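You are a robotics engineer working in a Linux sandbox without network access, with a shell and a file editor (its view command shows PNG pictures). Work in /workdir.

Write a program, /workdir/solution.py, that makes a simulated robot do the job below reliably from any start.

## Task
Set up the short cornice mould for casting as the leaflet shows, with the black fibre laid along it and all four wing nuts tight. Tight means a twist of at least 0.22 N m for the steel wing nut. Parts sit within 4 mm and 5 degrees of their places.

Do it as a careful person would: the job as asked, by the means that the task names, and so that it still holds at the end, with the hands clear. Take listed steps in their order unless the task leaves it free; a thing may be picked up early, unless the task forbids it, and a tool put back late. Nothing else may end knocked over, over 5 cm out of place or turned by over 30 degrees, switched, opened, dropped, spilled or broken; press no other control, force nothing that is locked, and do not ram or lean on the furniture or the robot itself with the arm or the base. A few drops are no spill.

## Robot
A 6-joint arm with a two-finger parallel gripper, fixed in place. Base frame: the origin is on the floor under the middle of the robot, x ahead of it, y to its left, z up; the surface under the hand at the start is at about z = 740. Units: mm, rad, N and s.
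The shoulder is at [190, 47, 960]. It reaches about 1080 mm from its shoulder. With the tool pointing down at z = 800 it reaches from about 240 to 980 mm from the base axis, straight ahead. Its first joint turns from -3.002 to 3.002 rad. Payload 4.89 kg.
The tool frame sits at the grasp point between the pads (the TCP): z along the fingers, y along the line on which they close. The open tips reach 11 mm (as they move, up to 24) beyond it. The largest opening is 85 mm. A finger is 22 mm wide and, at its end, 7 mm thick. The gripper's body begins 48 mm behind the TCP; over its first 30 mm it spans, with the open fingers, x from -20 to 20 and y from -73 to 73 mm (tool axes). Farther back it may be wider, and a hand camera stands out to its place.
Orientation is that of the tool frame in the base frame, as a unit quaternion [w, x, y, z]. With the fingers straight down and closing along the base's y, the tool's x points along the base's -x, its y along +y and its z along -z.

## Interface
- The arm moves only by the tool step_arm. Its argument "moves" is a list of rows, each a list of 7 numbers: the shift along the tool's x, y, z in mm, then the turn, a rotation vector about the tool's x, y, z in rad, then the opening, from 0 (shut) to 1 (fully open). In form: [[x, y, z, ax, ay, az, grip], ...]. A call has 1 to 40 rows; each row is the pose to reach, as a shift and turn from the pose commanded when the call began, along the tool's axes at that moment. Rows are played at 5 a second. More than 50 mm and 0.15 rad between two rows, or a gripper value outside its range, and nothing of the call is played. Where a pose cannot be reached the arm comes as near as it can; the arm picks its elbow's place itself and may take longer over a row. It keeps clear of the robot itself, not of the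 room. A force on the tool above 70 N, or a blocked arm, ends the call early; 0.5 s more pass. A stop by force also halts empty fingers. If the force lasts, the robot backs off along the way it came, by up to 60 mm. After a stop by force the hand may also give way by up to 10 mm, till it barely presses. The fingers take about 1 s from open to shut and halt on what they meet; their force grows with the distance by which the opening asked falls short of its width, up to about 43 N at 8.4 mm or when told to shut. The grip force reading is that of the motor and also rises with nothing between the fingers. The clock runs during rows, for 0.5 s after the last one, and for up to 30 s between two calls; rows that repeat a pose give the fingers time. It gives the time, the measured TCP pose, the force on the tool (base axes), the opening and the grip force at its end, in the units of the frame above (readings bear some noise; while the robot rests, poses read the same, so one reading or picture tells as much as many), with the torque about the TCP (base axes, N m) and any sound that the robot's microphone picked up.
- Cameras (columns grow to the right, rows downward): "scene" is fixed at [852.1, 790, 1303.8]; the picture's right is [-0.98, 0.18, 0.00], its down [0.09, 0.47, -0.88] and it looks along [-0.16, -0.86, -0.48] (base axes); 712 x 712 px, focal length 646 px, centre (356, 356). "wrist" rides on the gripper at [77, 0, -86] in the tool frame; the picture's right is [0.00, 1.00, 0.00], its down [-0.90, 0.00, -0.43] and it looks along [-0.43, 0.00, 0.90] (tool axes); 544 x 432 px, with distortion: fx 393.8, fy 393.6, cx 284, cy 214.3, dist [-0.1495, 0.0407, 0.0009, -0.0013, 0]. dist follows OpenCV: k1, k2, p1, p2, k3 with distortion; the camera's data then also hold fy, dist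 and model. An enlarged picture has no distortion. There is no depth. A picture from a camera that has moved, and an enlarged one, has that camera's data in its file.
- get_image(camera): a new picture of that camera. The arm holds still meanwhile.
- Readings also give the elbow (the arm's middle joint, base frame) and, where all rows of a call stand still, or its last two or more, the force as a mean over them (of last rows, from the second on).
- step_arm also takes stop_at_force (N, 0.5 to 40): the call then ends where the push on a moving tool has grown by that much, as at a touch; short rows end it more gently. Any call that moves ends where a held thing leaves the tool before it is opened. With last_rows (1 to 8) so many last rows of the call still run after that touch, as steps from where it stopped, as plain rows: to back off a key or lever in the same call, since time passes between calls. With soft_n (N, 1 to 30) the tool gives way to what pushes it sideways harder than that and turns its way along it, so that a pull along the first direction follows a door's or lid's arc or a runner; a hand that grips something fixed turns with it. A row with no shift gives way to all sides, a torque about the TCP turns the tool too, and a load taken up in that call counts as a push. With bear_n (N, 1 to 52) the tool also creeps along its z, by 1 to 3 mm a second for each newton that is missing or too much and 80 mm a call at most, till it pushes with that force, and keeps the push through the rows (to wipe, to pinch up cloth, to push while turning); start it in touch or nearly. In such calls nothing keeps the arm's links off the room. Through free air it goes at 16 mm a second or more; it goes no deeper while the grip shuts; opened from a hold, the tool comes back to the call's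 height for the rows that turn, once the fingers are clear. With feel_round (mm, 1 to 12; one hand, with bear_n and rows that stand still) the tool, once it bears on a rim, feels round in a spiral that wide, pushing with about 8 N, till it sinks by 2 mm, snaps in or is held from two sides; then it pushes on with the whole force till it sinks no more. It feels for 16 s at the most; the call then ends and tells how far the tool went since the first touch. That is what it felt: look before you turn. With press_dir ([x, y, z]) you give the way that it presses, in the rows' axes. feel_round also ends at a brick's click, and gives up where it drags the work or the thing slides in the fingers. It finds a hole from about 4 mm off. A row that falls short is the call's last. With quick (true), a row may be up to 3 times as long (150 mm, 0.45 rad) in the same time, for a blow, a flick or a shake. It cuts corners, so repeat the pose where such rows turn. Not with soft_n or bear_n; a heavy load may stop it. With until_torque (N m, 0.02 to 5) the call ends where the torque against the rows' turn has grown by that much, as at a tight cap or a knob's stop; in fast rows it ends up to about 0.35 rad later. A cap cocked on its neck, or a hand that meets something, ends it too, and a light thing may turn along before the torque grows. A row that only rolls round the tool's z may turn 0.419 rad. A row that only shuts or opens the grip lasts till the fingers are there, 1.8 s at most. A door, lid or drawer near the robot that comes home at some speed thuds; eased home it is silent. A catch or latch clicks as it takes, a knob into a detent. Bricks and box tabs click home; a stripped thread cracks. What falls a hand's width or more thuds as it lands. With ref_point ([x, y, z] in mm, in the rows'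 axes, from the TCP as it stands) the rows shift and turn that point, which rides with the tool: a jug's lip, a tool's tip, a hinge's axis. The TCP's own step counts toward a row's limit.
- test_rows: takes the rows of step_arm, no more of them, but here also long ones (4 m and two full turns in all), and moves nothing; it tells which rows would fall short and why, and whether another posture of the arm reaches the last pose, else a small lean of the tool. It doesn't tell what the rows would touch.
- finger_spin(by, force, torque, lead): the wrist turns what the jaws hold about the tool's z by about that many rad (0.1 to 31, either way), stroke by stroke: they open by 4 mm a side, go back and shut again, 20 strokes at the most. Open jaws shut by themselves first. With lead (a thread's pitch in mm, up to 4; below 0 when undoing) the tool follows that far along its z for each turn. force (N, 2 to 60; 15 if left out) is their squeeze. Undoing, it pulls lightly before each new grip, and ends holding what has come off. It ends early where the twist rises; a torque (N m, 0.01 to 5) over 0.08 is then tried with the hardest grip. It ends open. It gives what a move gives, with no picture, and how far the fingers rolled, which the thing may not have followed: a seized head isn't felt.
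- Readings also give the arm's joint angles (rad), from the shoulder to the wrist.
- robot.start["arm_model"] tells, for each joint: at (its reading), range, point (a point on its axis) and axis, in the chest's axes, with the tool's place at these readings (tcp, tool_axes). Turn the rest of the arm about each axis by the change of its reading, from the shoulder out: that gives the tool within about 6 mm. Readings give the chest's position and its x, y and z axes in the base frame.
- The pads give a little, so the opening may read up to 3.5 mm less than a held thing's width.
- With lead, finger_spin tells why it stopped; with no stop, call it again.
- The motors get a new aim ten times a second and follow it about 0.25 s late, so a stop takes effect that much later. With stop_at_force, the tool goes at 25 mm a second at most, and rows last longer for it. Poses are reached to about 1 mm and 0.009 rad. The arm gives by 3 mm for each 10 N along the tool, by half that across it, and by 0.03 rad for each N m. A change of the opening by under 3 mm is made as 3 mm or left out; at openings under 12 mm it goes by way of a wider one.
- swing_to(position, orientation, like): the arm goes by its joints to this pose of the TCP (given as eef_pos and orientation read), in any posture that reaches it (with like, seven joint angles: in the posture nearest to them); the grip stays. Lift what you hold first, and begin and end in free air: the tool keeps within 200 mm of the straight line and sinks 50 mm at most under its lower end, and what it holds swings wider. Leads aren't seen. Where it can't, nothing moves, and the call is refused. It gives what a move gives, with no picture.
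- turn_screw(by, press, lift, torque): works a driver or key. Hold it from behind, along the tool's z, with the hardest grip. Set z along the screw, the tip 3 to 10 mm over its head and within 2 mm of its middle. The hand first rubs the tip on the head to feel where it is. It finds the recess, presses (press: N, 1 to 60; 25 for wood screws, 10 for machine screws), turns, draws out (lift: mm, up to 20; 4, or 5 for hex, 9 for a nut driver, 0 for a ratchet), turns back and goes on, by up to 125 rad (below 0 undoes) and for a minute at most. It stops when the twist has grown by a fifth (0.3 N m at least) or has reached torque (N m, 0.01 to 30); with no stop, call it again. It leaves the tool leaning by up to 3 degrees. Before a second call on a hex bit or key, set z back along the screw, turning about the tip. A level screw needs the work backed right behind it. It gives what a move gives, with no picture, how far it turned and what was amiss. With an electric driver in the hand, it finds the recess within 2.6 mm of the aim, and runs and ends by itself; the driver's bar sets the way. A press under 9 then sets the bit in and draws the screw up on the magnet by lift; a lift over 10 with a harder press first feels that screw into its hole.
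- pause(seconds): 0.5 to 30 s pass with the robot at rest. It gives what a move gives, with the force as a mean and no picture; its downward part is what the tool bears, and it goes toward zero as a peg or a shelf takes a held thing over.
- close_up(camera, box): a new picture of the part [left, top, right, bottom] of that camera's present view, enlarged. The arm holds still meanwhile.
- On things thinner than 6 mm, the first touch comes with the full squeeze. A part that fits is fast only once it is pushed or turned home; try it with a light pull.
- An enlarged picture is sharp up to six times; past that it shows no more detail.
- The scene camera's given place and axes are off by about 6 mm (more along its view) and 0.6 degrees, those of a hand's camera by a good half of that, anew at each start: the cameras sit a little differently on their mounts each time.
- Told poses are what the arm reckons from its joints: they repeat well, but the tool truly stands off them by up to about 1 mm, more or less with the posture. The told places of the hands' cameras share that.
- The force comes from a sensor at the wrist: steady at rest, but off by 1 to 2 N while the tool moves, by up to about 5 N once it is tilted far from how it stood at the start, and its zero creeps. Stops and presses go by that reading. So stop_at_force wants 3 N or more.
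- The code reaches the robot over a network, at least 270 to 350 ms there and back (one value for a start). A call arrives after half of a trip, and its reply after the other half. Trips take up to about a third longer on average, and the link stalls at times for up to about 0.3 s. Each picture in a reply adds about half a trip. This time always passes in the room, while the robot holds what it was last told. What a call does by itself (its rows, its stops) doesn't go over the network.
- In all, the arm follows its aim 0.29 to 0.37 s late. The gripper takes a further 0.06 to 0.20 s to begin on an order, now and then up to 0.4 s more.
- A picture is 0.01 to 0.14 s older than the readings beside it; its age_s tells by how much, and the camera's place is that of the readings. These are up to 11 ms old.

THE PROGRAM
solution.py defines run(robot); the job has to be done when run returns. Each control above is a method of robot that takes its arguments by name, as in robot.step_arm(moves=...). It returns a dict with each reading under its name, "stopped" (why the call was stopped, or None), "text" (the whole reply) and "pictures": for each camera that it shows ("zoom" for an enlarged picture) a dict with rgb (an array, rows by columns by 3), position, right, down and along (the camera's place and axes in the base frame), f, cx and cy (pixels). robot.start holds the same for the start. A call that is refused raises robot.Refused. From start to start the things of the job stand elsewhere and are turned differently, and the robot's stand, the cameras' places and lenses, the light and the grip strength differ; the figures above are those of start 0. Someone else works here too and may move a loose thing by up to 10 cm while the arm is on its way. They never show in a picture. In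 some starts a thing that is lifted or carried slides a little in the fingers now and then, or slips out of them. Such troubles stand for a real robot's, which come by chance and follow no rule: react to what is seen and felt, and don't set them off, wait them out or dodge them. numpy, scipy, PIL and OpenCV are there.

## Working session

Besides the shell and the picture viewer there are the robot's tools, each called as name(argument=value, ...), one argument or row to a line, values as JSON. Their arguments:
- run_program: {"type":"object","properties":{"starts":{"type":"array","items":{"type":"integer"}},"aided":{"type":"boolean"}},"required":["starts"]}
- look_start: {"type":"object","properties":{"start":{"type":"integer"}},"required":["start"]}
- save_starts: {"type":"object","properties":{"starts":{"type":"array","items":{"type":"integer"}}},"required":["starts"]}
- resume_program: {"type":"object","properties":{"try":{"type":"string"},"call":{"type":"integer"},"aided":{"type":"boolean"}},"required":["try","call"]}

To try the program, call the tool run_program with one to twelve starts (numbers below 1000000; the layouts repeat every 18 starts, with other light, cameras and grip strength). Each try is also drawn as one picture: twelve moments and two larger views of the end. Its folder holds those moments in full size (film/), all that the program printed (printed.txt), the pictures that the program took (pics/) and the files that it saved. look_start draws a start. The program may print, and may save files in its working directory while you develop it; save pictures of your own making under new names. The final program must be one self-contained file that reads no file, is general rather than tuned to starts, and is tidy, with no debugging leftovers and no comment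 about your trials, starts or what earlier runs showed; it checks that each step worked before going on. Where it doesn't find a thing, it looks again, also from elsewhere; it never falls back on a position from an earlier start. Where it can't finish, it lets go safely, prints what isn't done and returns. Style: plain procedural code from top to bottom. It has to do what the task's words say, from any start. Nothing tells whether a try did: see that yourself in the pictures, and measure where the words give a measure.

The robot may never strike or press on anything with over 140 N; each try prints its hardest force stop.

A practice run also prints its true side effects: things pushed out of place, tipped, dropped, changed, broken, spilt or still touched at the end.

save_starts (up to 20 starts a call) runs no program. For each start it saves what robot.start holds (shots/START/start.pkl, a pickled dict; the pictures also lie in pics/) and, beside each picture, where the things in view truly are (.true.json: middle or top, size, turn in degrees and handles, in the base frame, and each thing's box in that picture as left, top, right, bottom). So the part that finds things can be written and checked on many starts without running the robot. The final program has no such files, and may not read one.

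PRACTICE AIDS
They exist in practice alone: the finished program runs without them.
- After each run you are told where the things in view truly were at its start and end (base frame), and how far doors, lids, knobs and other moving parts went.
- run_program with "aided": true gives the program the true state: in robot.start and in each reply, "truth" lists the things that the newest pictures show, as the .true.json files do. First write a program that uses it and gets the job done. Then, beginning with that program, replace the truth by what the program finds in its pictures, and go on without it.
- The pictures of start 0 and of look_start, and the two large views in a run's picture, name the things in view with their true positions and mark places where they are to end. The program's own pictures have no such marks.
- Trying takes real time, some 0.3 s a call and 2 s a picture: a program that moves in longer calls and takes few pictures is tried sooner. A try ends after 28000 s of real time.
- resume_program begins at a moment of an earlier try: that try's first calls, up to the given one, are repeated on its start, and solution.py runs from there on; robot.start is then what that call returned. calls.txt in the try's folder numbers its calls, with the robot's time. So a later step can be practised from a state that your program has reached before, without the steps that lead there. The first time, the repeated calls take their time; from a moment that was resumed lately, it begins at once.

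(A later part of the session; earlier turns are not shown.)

View /workdir/v/leaf.png

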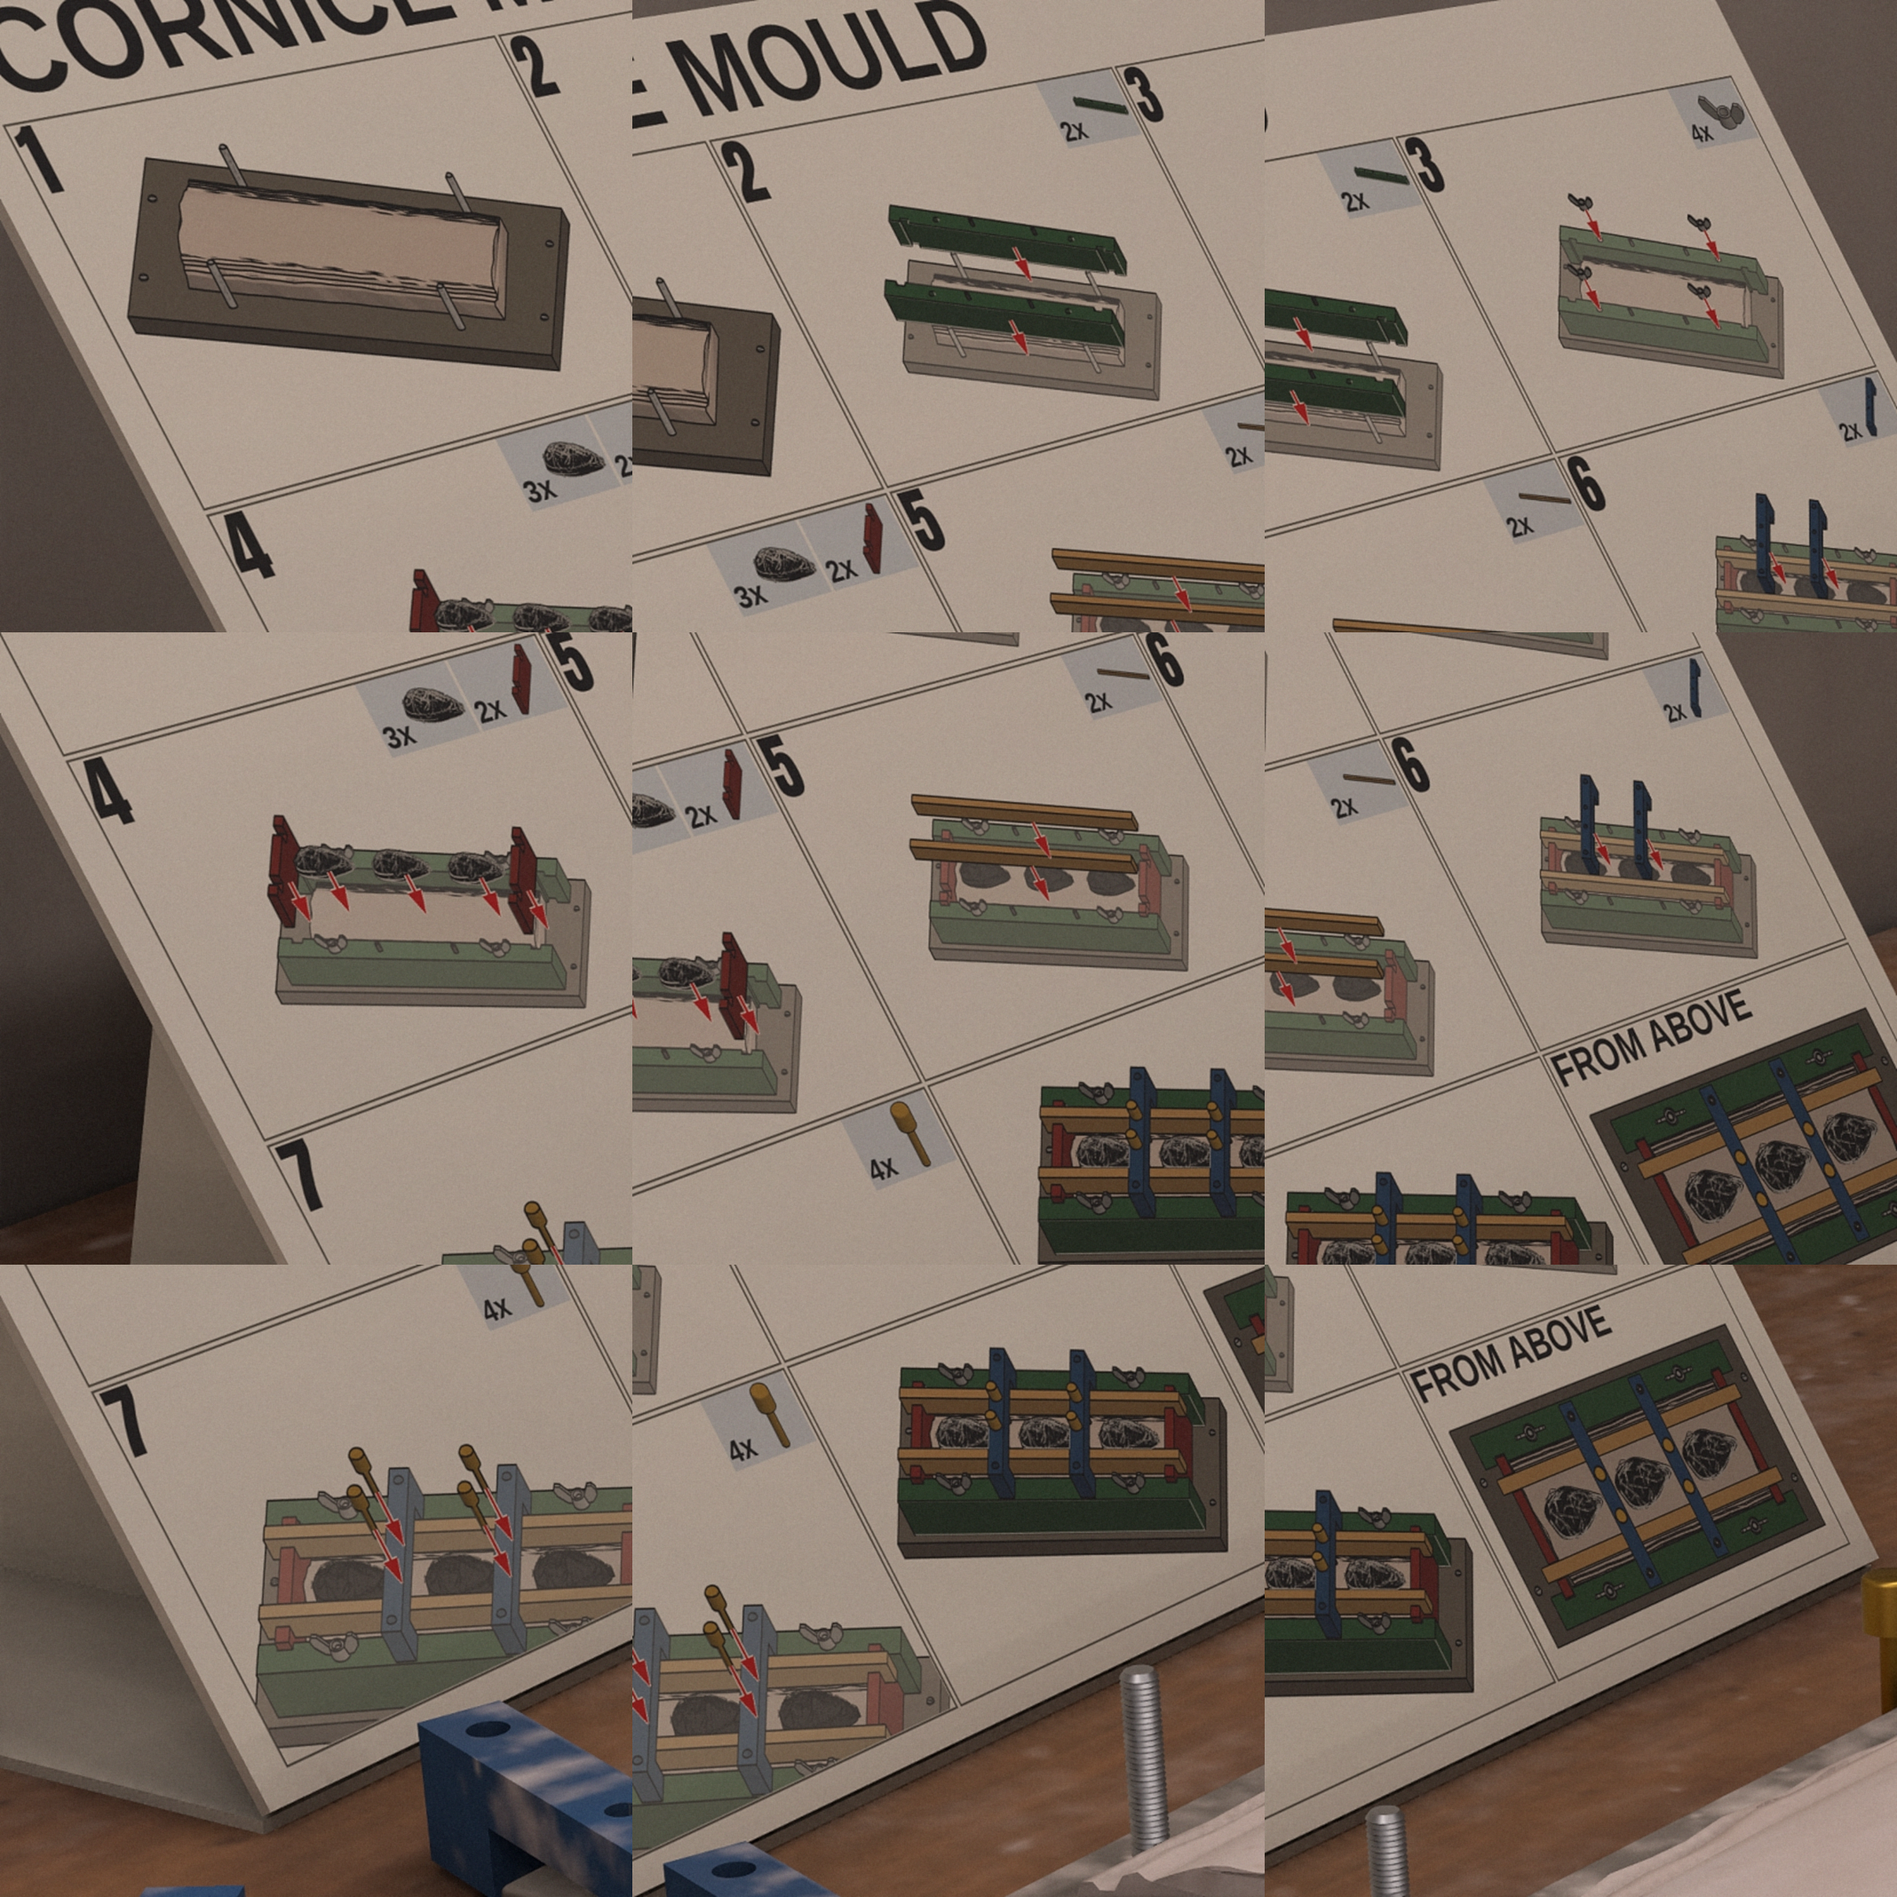

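```bash
cd /workdir
python3 - <<'E'
import json,pickle,numpy as np
for i in range(18):
    T=json.load(open(f'/workdir/shots/{i}/pics/000_scene.true.json'))['things']
    s=''
    for t in T:
        c=t['centre']; r=np.hypot(c[0]-60,c[1])
        if r>880 or r<400 or t['tilt'] not in (0,) or t['foot_top_z'][0]!=740: s+=f" {t['name'].split()[-1]}(r{r:.0f},z{c[2]:.0f},t{t['tilt']},f{t['foot_top_z'][0]:.0f})"
    print(i,len(T),s)
E
```

```text
0 16  bridge(r928,z755,t0,f740) wad(r938,z749,t0,f740) wad(r1052,z749,t0,f740) pin(r393,z763,t0,f740) nut(r448,z748,t90,f740)
1 16  bridge(r914,z755,t0,f740) stop(r916,z764,t0,f740) bridge(r894,z755,t0,f740) wad(r896,z749,t0,f740) wad(r951,z749,t0,f740) pin(r1033,z763,t0,f740) nut(r682,z748,t90,f740)
2 16  bridge(r899,z755,t0,f740) bridge(r1021,z755,t0,f740) wad(r969,z749,t0,f740) wad(r913,z749,t0,f740) nut(r544,z748,t90,f740)
3 16  bridge(r889,z755,t0,f740) wad(r965,z749,t0,f740) wad(r898,z749,t0,f740) nut(r594,z748,t90,f740)
4 16  wad(r1009,z749,t0,f740) nut(r788,z748,t90,f740)
5 16  stop(r989,z764,t0,f740) bridge(r889,z755,t0,f740) bridge(r965,z755,t0,f740) wad(r893,z749,t0,f740) wad(r950,z749,t0,f740) pin(r909,z763,t0,f740) nut(r737,z748,t90,f740)
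6 16  bridge(r930,z755,t0,f740) wad(r937,z749,t0,f740) wad(r922,z749,t0,f740) nut(r866,z748,t90,f740)
7 16  bridge(r951,z755,t0,f740) bridge(r1033,z755,t0,f740) wad(r979,z749,t0,f740) wad(r923,z749,t0,f740) nut(r486,z748,t90,f740)
8 16  wad(r999,z749,t0,f740) wad(r1018,z749,t0,f740) pin(r862,z770,t0,f747) nut(r665,z748,t90,f740)
9 16  stop(r897,z764,t0,f740) wad(r914,z749,t0,f740) wad(r1009,z749,t0,f740) pin(r770,z770,t2,f747) pin(r942,z763,t0,f740) pin(r921,z763,t0,f740) pin(r935,z763,t0,f740) nut(r749,z748,t90,f740)
10 16  wad(r911,z749,t0,f740) pin(r956,z763,t0,f740) pin(r736,z757,t49,f735) pin(r896,z763,t0,f740) nut(r613,z748,t90,f740)
11 16  bridge(r903,z755,t0,f740) stop(r889,z764,t0,f740) bridge(r928,z755,t0,f740) wad(r992,z749,t0,f740) pin(r895,z763,t0,f740) nut(r681,z748,t90,f740)
12 16  nut(r612,z748,t90,f740)
13 16  bridge(r875,z757,t0,f742) bridge(r951,z755,t0,f740) wad(r882,z749,t0,f740) pin(r980,z763,t0,f740) nut(r587,z748,t90,f740)
14 16  wad(r973,z749,t0,f740) nut(r585,z748,t90,f740)
15 16  bridge(r918,z755,t0,f740) wad(r984,z749,t0,f740) pin(r888,z763,t0,f740) pin(r886,z763,t0,f740) nut(r523,z748,t90,f740)
16 16  stop(r952,z764,t0,f740) wad(r906,z749,t0,f740) nut(r614,z748,t90,f740)
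17 16  nut(r981,z748,t90,f740)
```

save_starts(
  starts=[18,19,36,1013],
)

```text
shots/18: start.pkl, pics/000_scene.true.json, pics/000_wrist.true.json
shots/19: start.pkl, pics/000_scene.true.json, pics/000_wrist.true.json
shots/36: start.pkl, pics/000_scene.true.json, pics/000_wrist.true.json
shots/1013: start.pkl, pics/000_scene.true.json, pics/000_wrist.true.json
```

```bash
cd /workdir && python3 - <<'E'
import json,pickle,numpy as np
for i in (0,18,36,1,19,5,1013):
    T=json.load(open(f'/workdir/shots/{i}/pics/000_scene.true.json'))['things']
    d=pickle.load(open(f'/workdir/shots/{i}/start.pkl','rb'))
    print(i,d['eef_pos'],d['pictures']['scene']['position'],d['pictures']['scene']['f'],d['pictures']['wrist']['f'],[ (t['centre'][:2]) for t in T[::3]])
for i in (8,9,10,13):
    T=json.load(open(f'/workdir/shots/{i}/pics/000_scene.true.json'))['things']
    print(i,[(t['name'],t['centre'],t['tilt'],t['box'] if 'box' in t else None) for t in T if t['foot_top_z'][0]!=740])
E
cat > lib.py <<'E'
import numpy as np, pickle, time
from scipy.spatial.transform import Rotation as Rot
def quat_R(q): return Rot.from_quat([q[1],q[2],q[3],q[0]]).as_matrix()
def down(yaw, tilt=0.0):
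    """tool down, camera side (tool x) pointing to yaw+pi"""
    return Rot.from_euler('z',yaw).as_matrix()@np.diag([-1.,1,-1])@Rot.from_euler('y',tilt).as_matrix()
class Arm:
    def __init__(s,robot):
        s.robot=robot; s.r=robot.start; s.grip=s.r['grip_width']/85; s.log=[]
        s.take(s.r)
    def take(s,r):
        if 'eef_pos' in r:
            s.r=r; s.p=np.array(r['eef_pos'],float); s.R=quat_R(r['orientation'])
        return r
    def move(s,p,R=None,grip=None,step=45,astep=0.14,**kw):
        R=s.R if R is None else R
        if grip is not None: s.grip=grip
        d=s.R.T@(np.array(p,float)-s.p); a=Rot.from_matrix(s.R.T@R).as_rotvec()
        n=int(max(1,np.ceil(np.linalg.norm(d)/step),np.ceil(np.linalg.norm(a)/astep)))
        rows=[list(d*k/n)+list(a*k/n)+[s.grip] for k in range(1,n+1)]
        t=time.time()
        r=s.take(s.robot.step_arm(moves=[[float(x) for x in row] for row in rows],**kw))
        print('move',np.round(p,1),'err',np.round(s.p-p,2),np.round(Rot.from_matrix(s.R.T@R).as_rotvec(),4),r['stopped'],'t',r['time_s'],'real',round(time.time()-t,2),list(r.get('pictures',{})))
        return r
    def shot(s,box=None,tag=''):
        t=time.time()
        r=s.robot.get_image(camera='wrist') if box is None else s.robot.close_up(camera='wrist',box=[int(b) for b in box])
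        pic=list(r['pictures'].values())[0]
        s.log.append(dict(pic=pic,p=s.p.copy(),R=s.R.copy(),box=box,tag=tag,truth=r.get('truth'),q=s.r['joint angles']))
        print('shot',tag,box,pic['rgb'].shape,{k:v for k,v in pic.items() if k!='rgb'},'real',round(time.time()-t,2))
        return pic
    def save(s): pickle.dump(s.log,open('log.pkl','wb'))
E
cat > solution.py <<'E'
import sys; sys.path.insert(0,'/workdir')
from lib import *
def run(robot):
    A=Arm(robot)
    c=np.array([690.,-160.,0])
    r=A.move([600,-150,1080],down(0))
    print(r['text'])
    A.shot(tag='a')
    A.shot([0,0,544,432],tag='b')
    A.shot([136,108,408,324],tag='c')
    A.shot([200,100,300,200],tag='d')
    r=A.move([600,-150,1080],down(0.5))
    r=A.move([600,-150,1080],down(0.5))
    r=A.move([600,-150,1080],down(0.5),grip=0)
    print(r['text'])
    A.shot(tag='a')
    print(robot.test_rows(moves=[[-600,0,300,0,0,0,1]])['text'])
    t=time.time(); r=robot.swing_to(position=[500,0,1000],orientation=[0,0,1,0]); print(r['text'],time.time()-t)
    t=time.time(); r=robot.pause(seconds=5); print(r['text'],time.time()-t)
    A.save()
E
```

```text
0 [379.5, -492.9, 1085.7] [ 852.1  790.  1303.8] 646.0 393.8 [[578.0, -10.0], [937.0, -19.0], [474.0, -331.0], [972.0, 219.0], [681.0, -515.0], [359.0, -333.0]]
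18 [423.0, -88.3, 1056.8] [ 615.1  867.6 1162.6] 672.8 393.8 [[578.0, -10.0], [937.0, -19.0], [474.0, -331.0], [972.0, 219.0], [681.0, -515.0], [359.0, -333.0]]
36 [620.9, -73.1, 1029.7] [ 826.   833.3 1194.5] 635.4 393.8 [[578.0, -10.0], [937.0, -19.0], [474.0, -331.0], [972.0, 219.0], [681.0, -515.0], [359.0, -333.0]]
1 [143.1, 462.3, 1097.4] [ 626.6 -397.1 1270.3] 642.1 393.8 [[284.0, 514.0], [360.0, 863.0], [629.0, 466.0], [276.0, 926.0], [689.0, 167.0], [674.0, 297.0]]
19 [402.5, 257.0, 1052.8] [ 837.6 -333.8 1244.3] 625.7 393.8 [[284.0, 514.0], [360.0, 863.0], [629.0, 466.0], [276.0, 926.0], [689.0, 167.0], [674.0, 297.0]]
5 [537.6, 168.8, 1079.5] [ 784.6 -741.3 1360.9] 827.6 393.8 [[400.0, 480.0], [398.0, 822.0], [728.0, 382.0], [106.0, 892.0], [755.0, 298.0], [756.0, 242.0]]
1013 [50.7, 557.9, 1112.7] [ 686.6 -735.4 1435.4] 804.7 393.8 [[400.0, 480.0], [398.0, 822.0], [728.0, 382.0], [106.0, 892.0], [755.0, 298.0], [756.0, 242.0]]
8 [('brass pin', [505.0, -738.0, 770.0], 0, [613, 445, 624, 478])]
9 [('brass pin', [733.0, 374.0, 770.0], 2, [450, 275, 457, 298])]
10 [('brass pin', [655.0, 433.0, 757.0], 49, [362, 299, 371, 305])]
13 [('blue bridge', [397.0, 808.0, 757.0], 0, [144, 387, 224, 452])]
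```

run_program(
  starts=[0],
)

```text
start 0: the program ran to its end; ended at 18 s after 12 calls; force stops 0; side effects: none; picture: runs/004_start0/film.png
truly, at the start (base frame, mm): green side rule middle [578.0, -10.0, 767.0], turned 46.0 degrees; red end stop middle [740.0, 8.0, 764.0], turned -44.0 degrees; pine lath middle [534.0, -322.0, 750.0], turned -48.0 degrees; blue bridge middle [937.0, -19.0, 755.0], turned -145.0 degrees; green side rule middle [612.0, -62.0, 767.0], turned -136.0 degrees; red end stop middle [773.0, 132.0, 764.0], turned 50.0 degrees; pine lath middle [474.0, -331.0, 750.0], turned -42.0 degrees; blue bridge middle [987.0, 34.0, 755.0], turned -132.0 degrees; fibre wad middle [862.0, 157.0, 749.0], turned 118.0 degrees; fibre wad middle [972.0, 219.0, 749.0], turned 163.0 degrees; fibre wad middle [1112.0, -5.0, 749.0], turned 122.0 degrees; brass pin middle [549.0, -464.0, 763.0], turned 54.0 degrees; brass pin middle [681.0, -515.0, 763.0], turned -123.0 degrees; brass pin middle [422.0, -153.0, 763.0], turned -71.0 degrees; brass pin middle [746.0, -354.0, 763.0], turned 59.0 degrees; steel wing nut middle [359.0, -333.0, 748.0], turned 60.0 degrees
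truly, at the end (base frame, mm): green side rule middle [578.0, -10.0, 767.0], turned 46.0 degrees; red end stop middle [740.0, 8.0, 764.0], turned -44.0 degrees; pine lath middle [534.0, -322.0, 750.0], turned -48.0 degrees; blue bridge middle [937.0, -19.0, 755.0], turned -145.0 degrees; green side rule middle [612.0, -62.0, 767.0], turned -136.0 degrees; red end stop middle [773.0, 132.0, 764.0], turned 50.0 degrees; pine lath middle [474.0, -331.0, 750.0], turned -42.0 degrees; blue bridge middle [987.0, 34.0, 755.0], turned -132.0 degrees; fibre wad middle [862.0, 157.0, 749.0], turned 118.0 degrees; fibre wad middle [972.0, 219.0, 749.0], turned 163.0 degrees; fibre wad middle [1112.0, -5.0, 749.0], turned 122.0 degrees; brass pin middle [549.0, -464.0, 763.0], turned 54.0 degrees; brass pin middle [681.0, -515.0, 763.0], turned -123.0 degrees; brass pin middle [422.0, -153.0, 763.0], turned -71.0 degrees; brass pin middle [746.0, -354.0, 763.0], turned 59.0 degrees; steel wing nut middle [359.0, -333.0, 748.0], turned 60.0 degrees
ght': array([-2.e-03,  1.e+00,  2.e-04]), 'down': array([0.9026, 0.0017, 0.4306]), 'along': array([ 0.4306,  0.0011, -0.9026]), 'f': 764.4, 'cx': 296.2, 'cy': 214.3, 'age_s': 0.02} real 0.51
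shot d [200, 100, 300, 200] (435, 544, 3) {'position': array([ 523.5, -149.9, 1166.5]), 'right': array([-2.e-03,  1.e+00,  3.e-04]), 'down': array([0.9026, 0.0016, 0.4306]), 'along': array([ 0.4306,  0.0011, -0.9026]), 'f': 1673.5, 'cx': 419.3, 'cy': 495.8, 'age_s': 0.043} real 0.52
move [ 600 -150 1080] err [-0.2 -0.6  0.2] [ 0.      0.     -0.0008] None t 6.7 real 0.81 []
move [ 600 -150 1080] err [-0.2 -0.6  0.2] [ 0.      0.     -0.0047] None t 7.9 real 0.59 []
move [ 600 -150 1080] err [0.  0.4 0.1] [0.     0.     0.0055] None t 9.7 real 0.72 []
time_s: 9.7
eef_pos: [600.0, -149.6, 1080.1]
orientation: [0.0, -0.25, 0.968, 0.0]
force: [-0.1, -0.1, 0.3]
moment: [0.01, -0.02, -0.01]
grip_width: 0.0
gripper_force: 30.9
joint angles: [-0.511, 0.134, 0.0, 1.588, 1.721, 1.571, -1.018]
elbow: [113.0, -22.2, 1381.0]
joints allow a turn about the tool's z of: [4.014, -1.92]
chest position: [0.0, -0.1, 959.9]
chest axes: [[1.0, 0.0, 0.0], [0.0, 1.0, 0.0], [0.0, 0.0, 1.0]]
shot a None (432, 544, 3) {'position': array([ 532.9, -187.1, 1166.6]), 'right': array([-4.853e-01,  8.743e-01,  5.000e-04]), 'down': array([0.7892, 0.4378, 0.4306]), 'along': array([ 0.3762,  0.2094, -0.9025]), 'f': 393.8, 'cx': 284.0, 'cy': 214.3, 'fy': 393.6, 'dist': array([-0.1495,  0.0407,  0.0009, -0.0013,  0.    ]), 'model': 'radial', 'age_s': 0.051} real 0.58
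would fall short: row 1 (row 1: joint 3 at its end (1 is at the shoulder); short by 193.0 mm and 0.0 rad; no clear posture reaches the last pose from here)
time_s: 12.4
eef_pos: [499.7, 0.5, 1000.3]
orientation: [0.002, 0.0, 1.0, 0.0]
force: [0.2, 0.0, 0.6]
moment: [0.01, 0.04, -0.01]
grip_width: 0.0
gripper_force: 31.0
joint angles: [-0.309, -0.113, 0.0, 2.051, 1.941, 1.571, -0.309]
elbow: [16.2, 20.9, 1381.9]
chest position: [-0.1, -0.1, 959.9]
chest axes: [[1.0, 0.0001, 0.0001], [-0.0001, 1.0, 0.0], [-0.0001, 0.0, 1.0]] 1.1338114738464355
time_s: 18.2
eef_pos: [499.9, 0.1, 1000.3]
orientation: [0.002, 0.0, 1.0, 0.001]
force: [0.3, 0.0, 0.5]
mean force: [0.27, -0.05, 0.47]
moment: [0.01, 0.03, -0.01]
grip_width: 0.0
gripper_force: 31.4
joint angles: [-0.311, -0.113, 0.0, 2.049, 1.939, 1.569, -0.311]
elbow: [17.0, 21.1, 1382.0]
chest position: [0.0, -0.1, 959.9]
chest axes: [[1.0, 0.0, 0.0], [0.0, 1.0, 0.0], [0.0, 0.0, 1.0]] 3.004366636276245
```

```bash
cd /workdir && head -c 3500 runs/004_start0/printed.txt; ls runs/004_start0/pics; cat runs/004_start0/calls.txt
```

```text
move [ 600 -150 1080] err [ 0.4  0.9 -0.2] [ 0.    -0.002  0.   ] None t 3.0 real 1.46 []
time_s: 3.0
eef_pos: [600.4, -149.1, 1079.8]
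orientation: [-0.001, 0.0, 1.0, 0.0]
force: [-0.1, -0.2, 0.1]
moment: [0.04, -0.02, 0.0]
grip_width: 85.0
gripper_force: 0.0
joint angles: [-0.511, 0.134, 0.0, 1.588, 1.721, 1.571, -0.511]
elbow: [113.0, -22.2, 1381.0]
joints allow a turn about the tool's z of: [3.491, -2.443]
chest position: [0.0, -0.1, 959.9]
chest axes: [[1.0, 0.0001, 0.0], [-0.0001, 1.0, 0.0], [0.0, 0.0, 1.0]]
shot a None (432, 544, 3) {'position': array([ 523.6, -149.7, 1166.4]), 'right': array([-2.e-03,  1.e+00,  4.e-04]), 'down': array([0.9026, 0.0016, 0.4305]), 'along': array([ 0.4305,  0.0012, -0.9026]), 'f': 393.8, 'cx': 284.0, 'cy': 214.3, 'fy': 393.6, 'dist': array([-0.1495,  0.0407,  0.0009, -0.0013,  0.    ]), 'model': 'radial', 'age_s': 0.042} real 0.6
shot b [0, 0, 544, 432] (435, 544, 3) {'position': array([ 523.5, -149.9, 1166.5]), 'right': array([-2.e-03,  1.e+00,  3.e-04]), 'down': array([0.9026, 0.0016, 0.4306]), 'along': array([ 0.4306,  0.0012, -0.9026]), 'f': 351.2, 'cx': 284.0, 'cy': 216.4, 'age_s': 0.031} real 0.59
shot c [136, 108, 408, 324] (435, 544, 3) {'position': array([ 523.5, -149.9, 1166.5]), 'right': array([-2.e-03,  1.e+00,  2.e-04]), 'down': array([0.9026, 0.0017, 0.4306]), 'along': array([ 0.4306,  0.0011, -0.9026]), 'f': 764.4, 'cx': 296.2, 'cy': 214.3, 'age_s': 0.02} real 0.51
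shot d [200, 100, 300, 200] (435, 544, 3) {'position': array([ 523.5, -149.9, 1166.5]), 'right': array([-2.e-03,  1.e+00,  3.e-04]), 'down': array([0.9026, 0.0016, 0.4306]), 'along': array([ 0.4306,  0.0011, -0.9026]), 'f': 1673.5, 'cx': 419.3, 'cy': 495.8, 'age_s': 0.043} real 0.52
move [ 600 -150 1080] err [-0.2 -0.6  0.2] [ 0.      0.     -0.0008] None t 6.7 real 0.81 []
move [ 600 -150 1080] err [-0.2 -0.6  0.2] [ 0.      0.     -0.0047] None t 7.9 real 0.59 []
move [ 600 -150 1080] err [0.  0.4 0.1] [0.     0.     0.0055] None t 9.7 real 0.72 []
time_s: 9.7
eef_pos: [600.0, -149.6, 1080.1]
orientation: [0.0, -0.25, 0.968, 0.0]
force: [-0.1, -0.1, 0.3]
moment: [0.01, -0.02, -0.01]
grip_width: 0.0
gripper_force: 30.9
joint angles: [-0.511, 0.134, 0.0, 1.588, 1.721, 1.571, -1.018]
elbow: [113.0, -22.2, 1381.0]
joints allow a turn about the tool's z of: [4.014, -1.92]
chest position: [0.0, -0.1, 959.9]
chest axes: [[1.0, 0.0, 0.0], [0.0, 1.0, 0.0], [0.0, 0.0, 1.0]]
shot a None (432, 544, 3) {'position': array([ 532.9, -187.1, 1166.6]), 'right': array([-4.853e-01,  8.743e-01,  5.000e-04]), 'down': array([0.7892, 0.4378, 0.4306]), 'along': array([ 0.3762,  0.2094, -0.9025]), 'f': 393.8, 'cx': 284.0, 'cy': 214.3, 'fy': 393.6, 'dist': array([-0.1495,  0.0407,  0.0009, -0.0013,  0.    ]), 'model': 'radial', 'age_s': 0.051} real 0.58
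would fall short: row 1 (row 1: joint 3 at its end (1 is at the shoulder); short by 193.0 mm and 0.0 rad; no clear posture reaches the last pose from here)
time_s: 12.4
eef_pos: [499.7, 0.5, 1000.3]
orientation: [0.002, 0.0, 1.0, 0.0]
force: [0.2, 0.0, 0.6]
moment: [0.01, 0.04, -0.01]
grip_width: 0.0
gripper_force: 31.0
joint angles: [-0.309, -0.113, 0.0, 2.051, 1.941, 1.571, -0.309]
elbow: [16.2, 20.9, 1381.9]
chest position: [-0.1, -0.1, 959.9]
chest axes: [[1.0, 0.0001, 0.0001], [-0.0001, 1.0, 0.0], [-0.0001, 0.0, 1.0]] 1.1338114738464355
time_s: 18.2
eef_pos: [499.9, 0.1, 1000.3]
orientation: [0.002, 0.0, 1.0, 0.001]
force: [0.3, 0.0, 0.5]
mean force: [0.27, -0.05, 0.47]
moment: [0.01, 0.03, -0.0000_scene.json
000_scene.png
000_wrist.json
000_wrist.png
002_wrist.json
002_wrist.png
003_zoom.json
003_zoom.png
004_zoom.json
004_zoom.png
005_zoom.json
005_zoom.png
010_wrist.json
010_wrist.png
1 3.0 s step_arm
2 3.3 s get_image
3 3.8 s close_up
4 4.3 s close_up
5 4.8 s close_up
6 6.7 s step_arm
7 7.9 s step_arm
8 9.7 s step_arm
9 10.0 s get_image
10 10.5 s test_rows
11 12.4 s swing_to
12 18.2 s pause
```

```bash
cd /workdir && python3 -c "
from PIL import Image
M=Image.new('RGB',(544*2,435*2))
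for i,n in enumerate(['002_wrist','003_zoom','005_zoom','010_wrist']):
    M.paste(Image.open(f'runs/004_start0/pics/{n}.png'),((i%2)*544,(i//2)*435))
M.save('v/a.png')"
```

```text
(no output)
```

View /workdir/v/a.png

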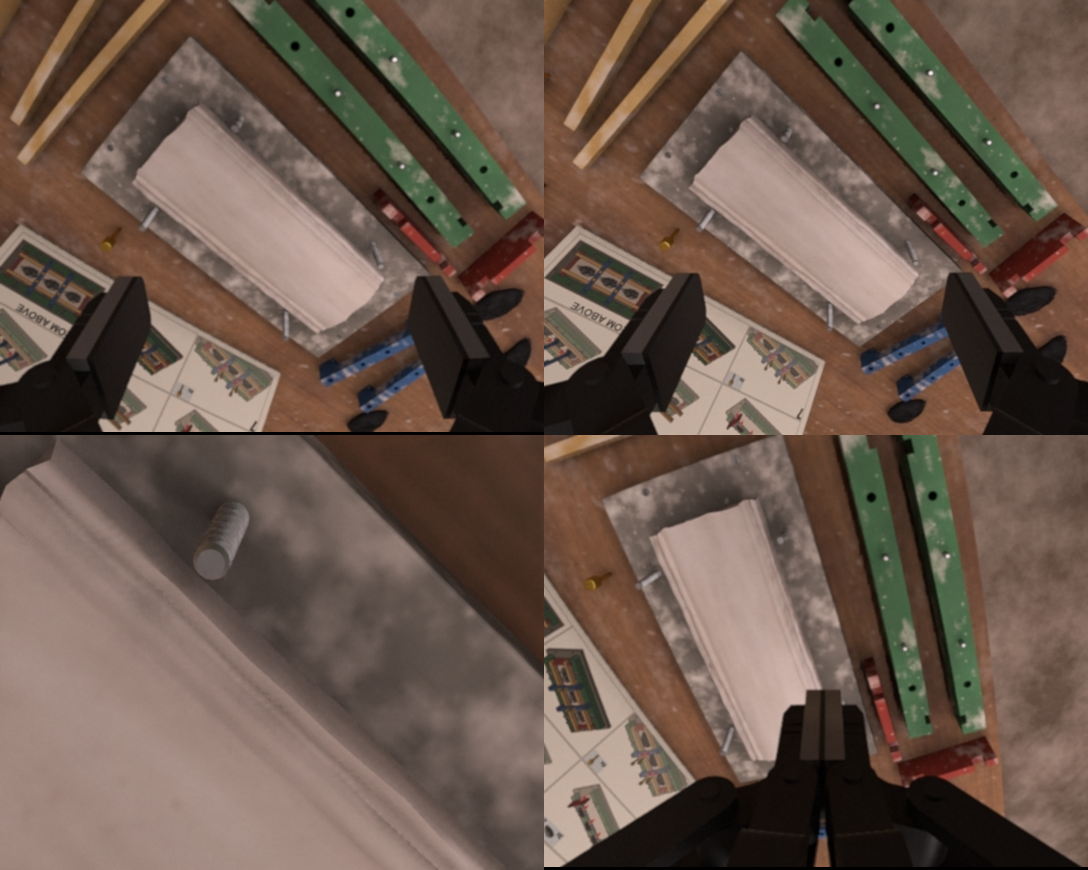

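```bash
cd /workdir && cat >> lib.py <<'E'

CAM_P=np.array([76.8,0.,-86.5])
_a=np.arcsin(0.4305)
CAM_R=np.array([[0,1,0],[-np.cos(_a),0,-np.sin(_a)],[-np.sin(_a),0,np.cos(_a)]]).T   # columns right, down, along in tool axes
def cam_of(pic): return np.array(pic['position'],float), np.array([pic['right'],pic['down'],pic['along']],float).T
def proj(pic,X):
    import cv2
    c,M=cam_of(pic); Y=(np.atleast_2d(X)-c)@M
    x,y=Y[:,0]/Y[:,2],Y[:,1]/Y[:,2]
    if 'dist' in pic:
        k1,k2,p1,p2,k3=pic['dist']; r2=x*x+y*y; g=1+k1*r2+k2*r2*r2
        x,y=x*g+2*p1*x*y+p2*(r2+2*x*x),y*g+p1*(r2+2*y*y)+2*p2*x*y
    return np.stack([pic['f']*x+pic['cx'],pic.get('fy',pic['f'])*y+pic['cy']],1)
WR=dict(f=393.8,fy=393.6,cx=284.,cy=214.3,dist=[-0.1495,0.0407,0.0009,-0.0013,0])
def box_for(A,X,half):
    M=A.R@CAM_R
    pic=dict(WR,position=A.p+A.R@CAM_P,right=M[:,0],down=M[:,1],along=M[:,2])
    u=proj(pic,X)[0]; d=np.linalg.norm(X-pic['position']); w=max(45,394*half/d); h=w*0.8
    w=min(w,272);h=min(h,216)
    u=np.clip(u,[w,h],[544-w,432-h])
    return [u[0]-w,u[1]-h,u[0]+w,u[1]+h]
def view_pose(X,dist,yaw,tilt,row=-0.15):
    R=down(yaw,tilt); M=R@CAM_R; d=M@np.array([0,row,1.]); d/=np.linalg.norm(d)
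    return X-d*dist-R@CAM_P,R
E
cat > solution.py <<'E'
import sys; sys.path.insert(0,'/workdir')
from lib import *
def run(robot):
    A=Arm(robot)
    bed=np.array([707.,-177,790]); y0=np.radians(46)
    ex=np.array([np.cos(y0),np.sin(y0),0]); ey=np.array([-ex[1],ex[0],0])
    A.move([560,-200,1080],down(0))
    def go(X,dist,yaw,tilt,halfs,tag,row=-0.15):
        p,R=view_pose(np.array(X,float),dist,yaw,tilt,row)
        A.move(p,R); A.take(robot.pause(seconds=0.5))
        for h in halfs:
            if np.isscalar(h): A.shot(box_for(A,np.array(X,float),h),tag)
            else: A.shot(box_for(A,np.array(h[0],float),h[1]),tag)
    for yaw,tilt,dist in [(-44,0,330),(-44,0.4,330),(0,0.1,300),(46,0,330),(90,0.2,300),(-90,0,330),(-134,0.1,330),(-44,-0.3,330)]:
        go(bed,dist,np.radians(yaw),tilt,[400,100]+[(bed+a*110*ex+b*72*ey+[0,0,20],40) for a in(-1,1) for b in(-1,1)]+[(bed+a*170*ex,110) for a in (-1,1)],'bed')
    rule=np.array([612,-62,794.])
    for yaw,tilt in [(-44,0.4),(-44,-0.3),(46,0),(-134,0)]:
        go(rule,300,np.radians(yaw),tilt,[400]+[(rule+a*ex,45) for a in(-150,-100,-45,45,100,150)],'rule')
    for X,tag,yaws in [([773,132,770],'stop',[50,-40,0]),([900,-55,760],'bridge',[35,-30,0]),([862,157,750],'wad',[28,-40]),([422,-153,765],'pin',[-40,40]),([359,-333,748],'nut',[-30,-120,60])]:
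        A.move(A.p+[0,0,1000-A.p[2]])
        for yaw in yaws:
            go(X,250,np.radians(yaw),0,[400,90,30] if tag in('stop','bridge') else [400,50,25],tag)
        go(X,250,np.radians(yaws[0]),0.4,[400,90,30] if tag in('stop','bridge') else [400,50,25],tag)
    A.move(A.p+[0,0,1000-A.p[2]])
    for g in (1,0.75,0.5,0.25,0.1,0):
        A.move(A.p,grip=g); A.take(robot.pause(seconds=1)); A.shot([0,0,544,432],'fing%s_%s'%(g,A.r['grip_width']));A.shot([184,200,384,360],'fing')
    A.save()
E
```

```text
(no output)
```

run_program(
  starts=[0],
)

```text
start 0: the program ran to its end; ended at 234 s after 237 calls; force stops 0; side effects: none; picture: runs/005_start0/film.png
truly, at the start (base frame, mm): green side rule middle [578.0, -10.0, 767.0], turned 46.0 degrees; red end stop middle [740.0, 8.0, 764.0], turned -44.0 degrees; pine lath middle [534.0, -322.0, 750.0], turned -48.0 degrees; blue bridge middle [937.0, -19.0, 755.0], turned -145.0 degrees; green side rule middle [612.0, -62.0, 767.0], turned -136.0 degrees; red end stop middle [773.0, 132.0, 764.0], turned 50.0 degrees; pine lath middle [474.0, -331.0, 750.0], turned -42.0 degrees; blue bridge middle [987.0, 34.0, 755.0], turned -132.0 degrees; fibre wad middle [862.0, 157.0, 749.0], turned 118.0 degrees; fibre wad middle [972.0, 219.0, 749.0], turned 163.0 degrees; fibre wad middle [1112.0, -5.0, 749.0], turned 122.0 degrees; brass pin middle [549.0, -464.0, 763.0], turned 54.0 degrees; brass pin middle [681.0, -515.0, 763.0], turned -123.0 degrees; brass pin middle [422.0, -153.0, 763.0], turned -71.0 degrees; brass pin middle [746.0, -354.0, 763.0], turned 59.0 degrees; steel wing nut middle [359.0, -333.0, 748.0], turned 60.0 degrees
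truly, at the end (base frame, mm): green side rule middle [578.0, -10.0, 767.0], turned 46.0 degrees; red end stop middle [740.0, 8.0, 764.0], turned -44.0 degrees; pine lath middle [534.0, -322.0, 750.0], turned -48.0 degrees; blue bridge middle [937.0, -19.0, 755.0], turned -145.0 degrees; green side rule middle [612.0, -62.0, 767.0], turned -136.0 degrees; red end stop middle [773.0, 132.0, 764.0], turned 50.0 degrees; pine lath middle [474.0, -331.0, 750.0], turned -42.0 degrees; blue bridge middle [987.0, 34.0, 755.0], turned -132.0 degrees; fibre wad middle [862.0, 157.0, 749.0], turned 118.0 degrees; fibre wad middle [972.0, 219.0, 749.0], turned 163.0 degrees; fibre wad middle [1112.0, -5.0, 749.0], turned 122.0 degrees; brass pin middle [549.0, -464.0, 763.0], turned 54.0 degrees; brass pin middle [681.0, -515.0, 763.0], turned -123.0 degrees; brass pin middle [422.0, -153.0, 763.0], turned -71.0 degrees; brass pin middle [746.0, -354.0, 763.0], turned 59.0 degrees; steel wing nut middle [359.0, -333.0, 748.0], turned 60.0 degrees
5e-01, 8.663e-01, 2.000e-04]), 'down': array([ 0.8654, -0.499 ,  0.0469]), 'along': array([ 0.0406, -0.0232, -0.9989]), 'f': 351.2, 'cx': 284.0, 'cy': 216.4, 'age_s': 0.048} real 0.65
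shot fing [184, 200, 384, 360] (435, 544, 3) {'position': array([ 381.8, -346. , 1109.8]), 'right': array([4.995e-01, 8.663e-01, 2.000e-04]), 'down': array([ 0.8654, -0.499 ,  0.0469]), 'along': array([ 0.0407, -0.0232, -0.9989]), 'f': 1039.3, 'cx': 271.4, 'cy': 38.4, 'age_s': 0.036} real 0.63
move [ 413.9 -364.3 1000.2] err [0.1 0.  0. ] [0. 0. 0.] None t 222.2 real 0.84 []
shot fing0.25_21.3 [0, 0, 544, 432] (435, 544, 3) {'position': array([ 381.8, -346. , 1109.8]), 'right': array([4.995e-01, 8.663e-01, 2.000e-04]), 'down': array([ 0.8654, -0.499 ,  0.0469]), 'along': array([ 0.0407, -0.0232, -0.9989]), 'f': 351.2, 'cx': 284.0, 'cy': 216.4, 'age_s': 0.041} real 0.62
shot fing [184, 200, 384, 360] (435, 544, 3) {'position': array([ 381.8, -346. , 1109.8]), 'right': array([4.995e-01, 8.663e-01, 2.000e-04]), 'down': array([ 0.8654, -0.499 ,  0.0469]), 'along': array([ 0.0407, -0.0232, -0.9989]), 'f': 1039.3, 'cx': 271.4, 'cy': 38.4, 'age_s': 0.03} real 0.62
move [ 413.9 -364.3 1000.2] err [0. 0. 0.] [0. 0. 0.] None t 226.6 real 0.87 []
shot fing0.1_8.4 [0, 0, 544, 432] (435, 544, 3) {'position': array([ 381.7, -346. , 1109.8]), 'right': array([4.995e-01, 8.663e-01, 2.000e-04]), 'down': array([ 0.8654, -0.499 ,  0.0469]), 'along': array([ 0.0407, -0.0232, -0.9989]), 'f': 351.2, 'cx': 284.0, 'cy': 216.4, 'age_s': 0.025} real 0.85
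shot fing [184, 200, 384, 360] (435, 544, 3) {'position': array([ 381.7, -346. , 1109.8]), 'right': array([4.996e-01, 8.663e-01, 2.000e-04]), 'down': array([ 0.8654, -0.499 ,  0.0469]), 'along': array([ 0.0407, -0.0232, -0.9989]), 'f': 1039.3, 'cx': 271.4, 'cy': 38.4, 'age_s': 0.024} real 0.76
move [ 414.  -364.3 1000.2] err [0. 0. 0.] [0. 0. 0.] None t 231.0 real 1.03 []
shot fing0_0.0 [0, 0, 544, 432] (435, 544, 3) {'position': array([ 381.8, -346. , 1109.8]), 'right': array([4.995e-01, 8.663e-01, 2.000e-04]), 'down': array([ 0.8654, -0.499 ,  0.0469]), 'along': array([ 0.0406, -0.0232, -0.9989]), 'f': 351.2, 'cx': 284.0, 'cy': 216.4, 'age_s': 0.052} real 0.68
shot fing [184, 200, 384, 360] (435, 544, 3) {'position': array([ 381.8, -346. , 1109.8]), 'right': array([4.995e-01, 8.663e-01, 2.000e-04]), 'down': array([ 0.8654, -0.499 ,  0.0469]), 'along': array([ 0.0406, -0.0232, -0.9989]), 'f': 1039.3, 'cx': 271.4, 'cy': 38.4, 'age_s': 0.041} real 0.71
```

```bash
cd /workdir && cat > sheet.py <<'E'
import numpy as np, cv2
def sheet(imgs,path,cols=4,labels=None,gain=1.0,scale=1.0):
    h=max(i.shape[0] for i in imgs); w=max(i.shape[1] for i in imgs)
    rows=(len(imgs)+cols-1)//cols
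    M=np.zeros((rows*h,cols*w,3),np.uint8)
    for k,im in enumerate(imgs):
        im=np.clip(im.astype(float)*gain,0,255).astype(np.uint8).copy()
        if im.ndim==2: im=np.dstack([im]*3)
        if labels is not None: cv2.putText(im,str(labels[k]),(4,16),0,0.55,(255,255,0),1,cv2.LINE_AA)
        M[(k//cols)*h:(k//cols)*h+im.shape[0],(k%cols)*w:(k%cols)*w+im.shape[1]]=im
    if scale!=1: M=cv2.resize(M,None,fx=scale,fy=scale,interpolation=cv2.INTER_AREA)
    cv2.imwrite(path,M[:,:,::-1])
E
cp runs/005_start0/log.pkl d0.pkl; python3 - <<'E'
import pickle
from sheet import *
L=pickle.load(open('d0.pkl','rb'))
print([(i,l['tag']) for i,l in enumerate(L) if i==0 or l['tag']!=L[i-1]['tag']])
def S(idx,p,**k): sheet([L[i]['pic']['rgb'] for i in idx],p,labels=idx,**k)
S([8,10,11,14,56,58,62,63,65,66,67,72],'v/a.png',gain=1.3,scale=0.8)
S([93,94,96,97,102,103,105,106,108,109,114,115],'v/b.png',gain=1.3,scale=0.8)
S([117,118,121,124,127,130,133,136,139,142,145,147],'v/c.png',gain=1.3,scale=0.8)
E
```

```text
[(0, 'bed'), (64, 'rule'), (92, 'stop'), (104, 'bridge'), (116, 'wad'), (125, 'pin'), (134, 'nut'), (146, 'fing1_85.0'), (147, 'fing'), (148, 'fing0.75_64.4'), (149, 'fing'), (150, 'fing0.5_42.3'), (151, 'fing'), (152, 'fing0.25_21.3'), (153, 'fing'), (154, 'fing0.1_8.4'), (155, 'fing'), (156, 'fing0_0.0'), (157, 'fing')]
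```

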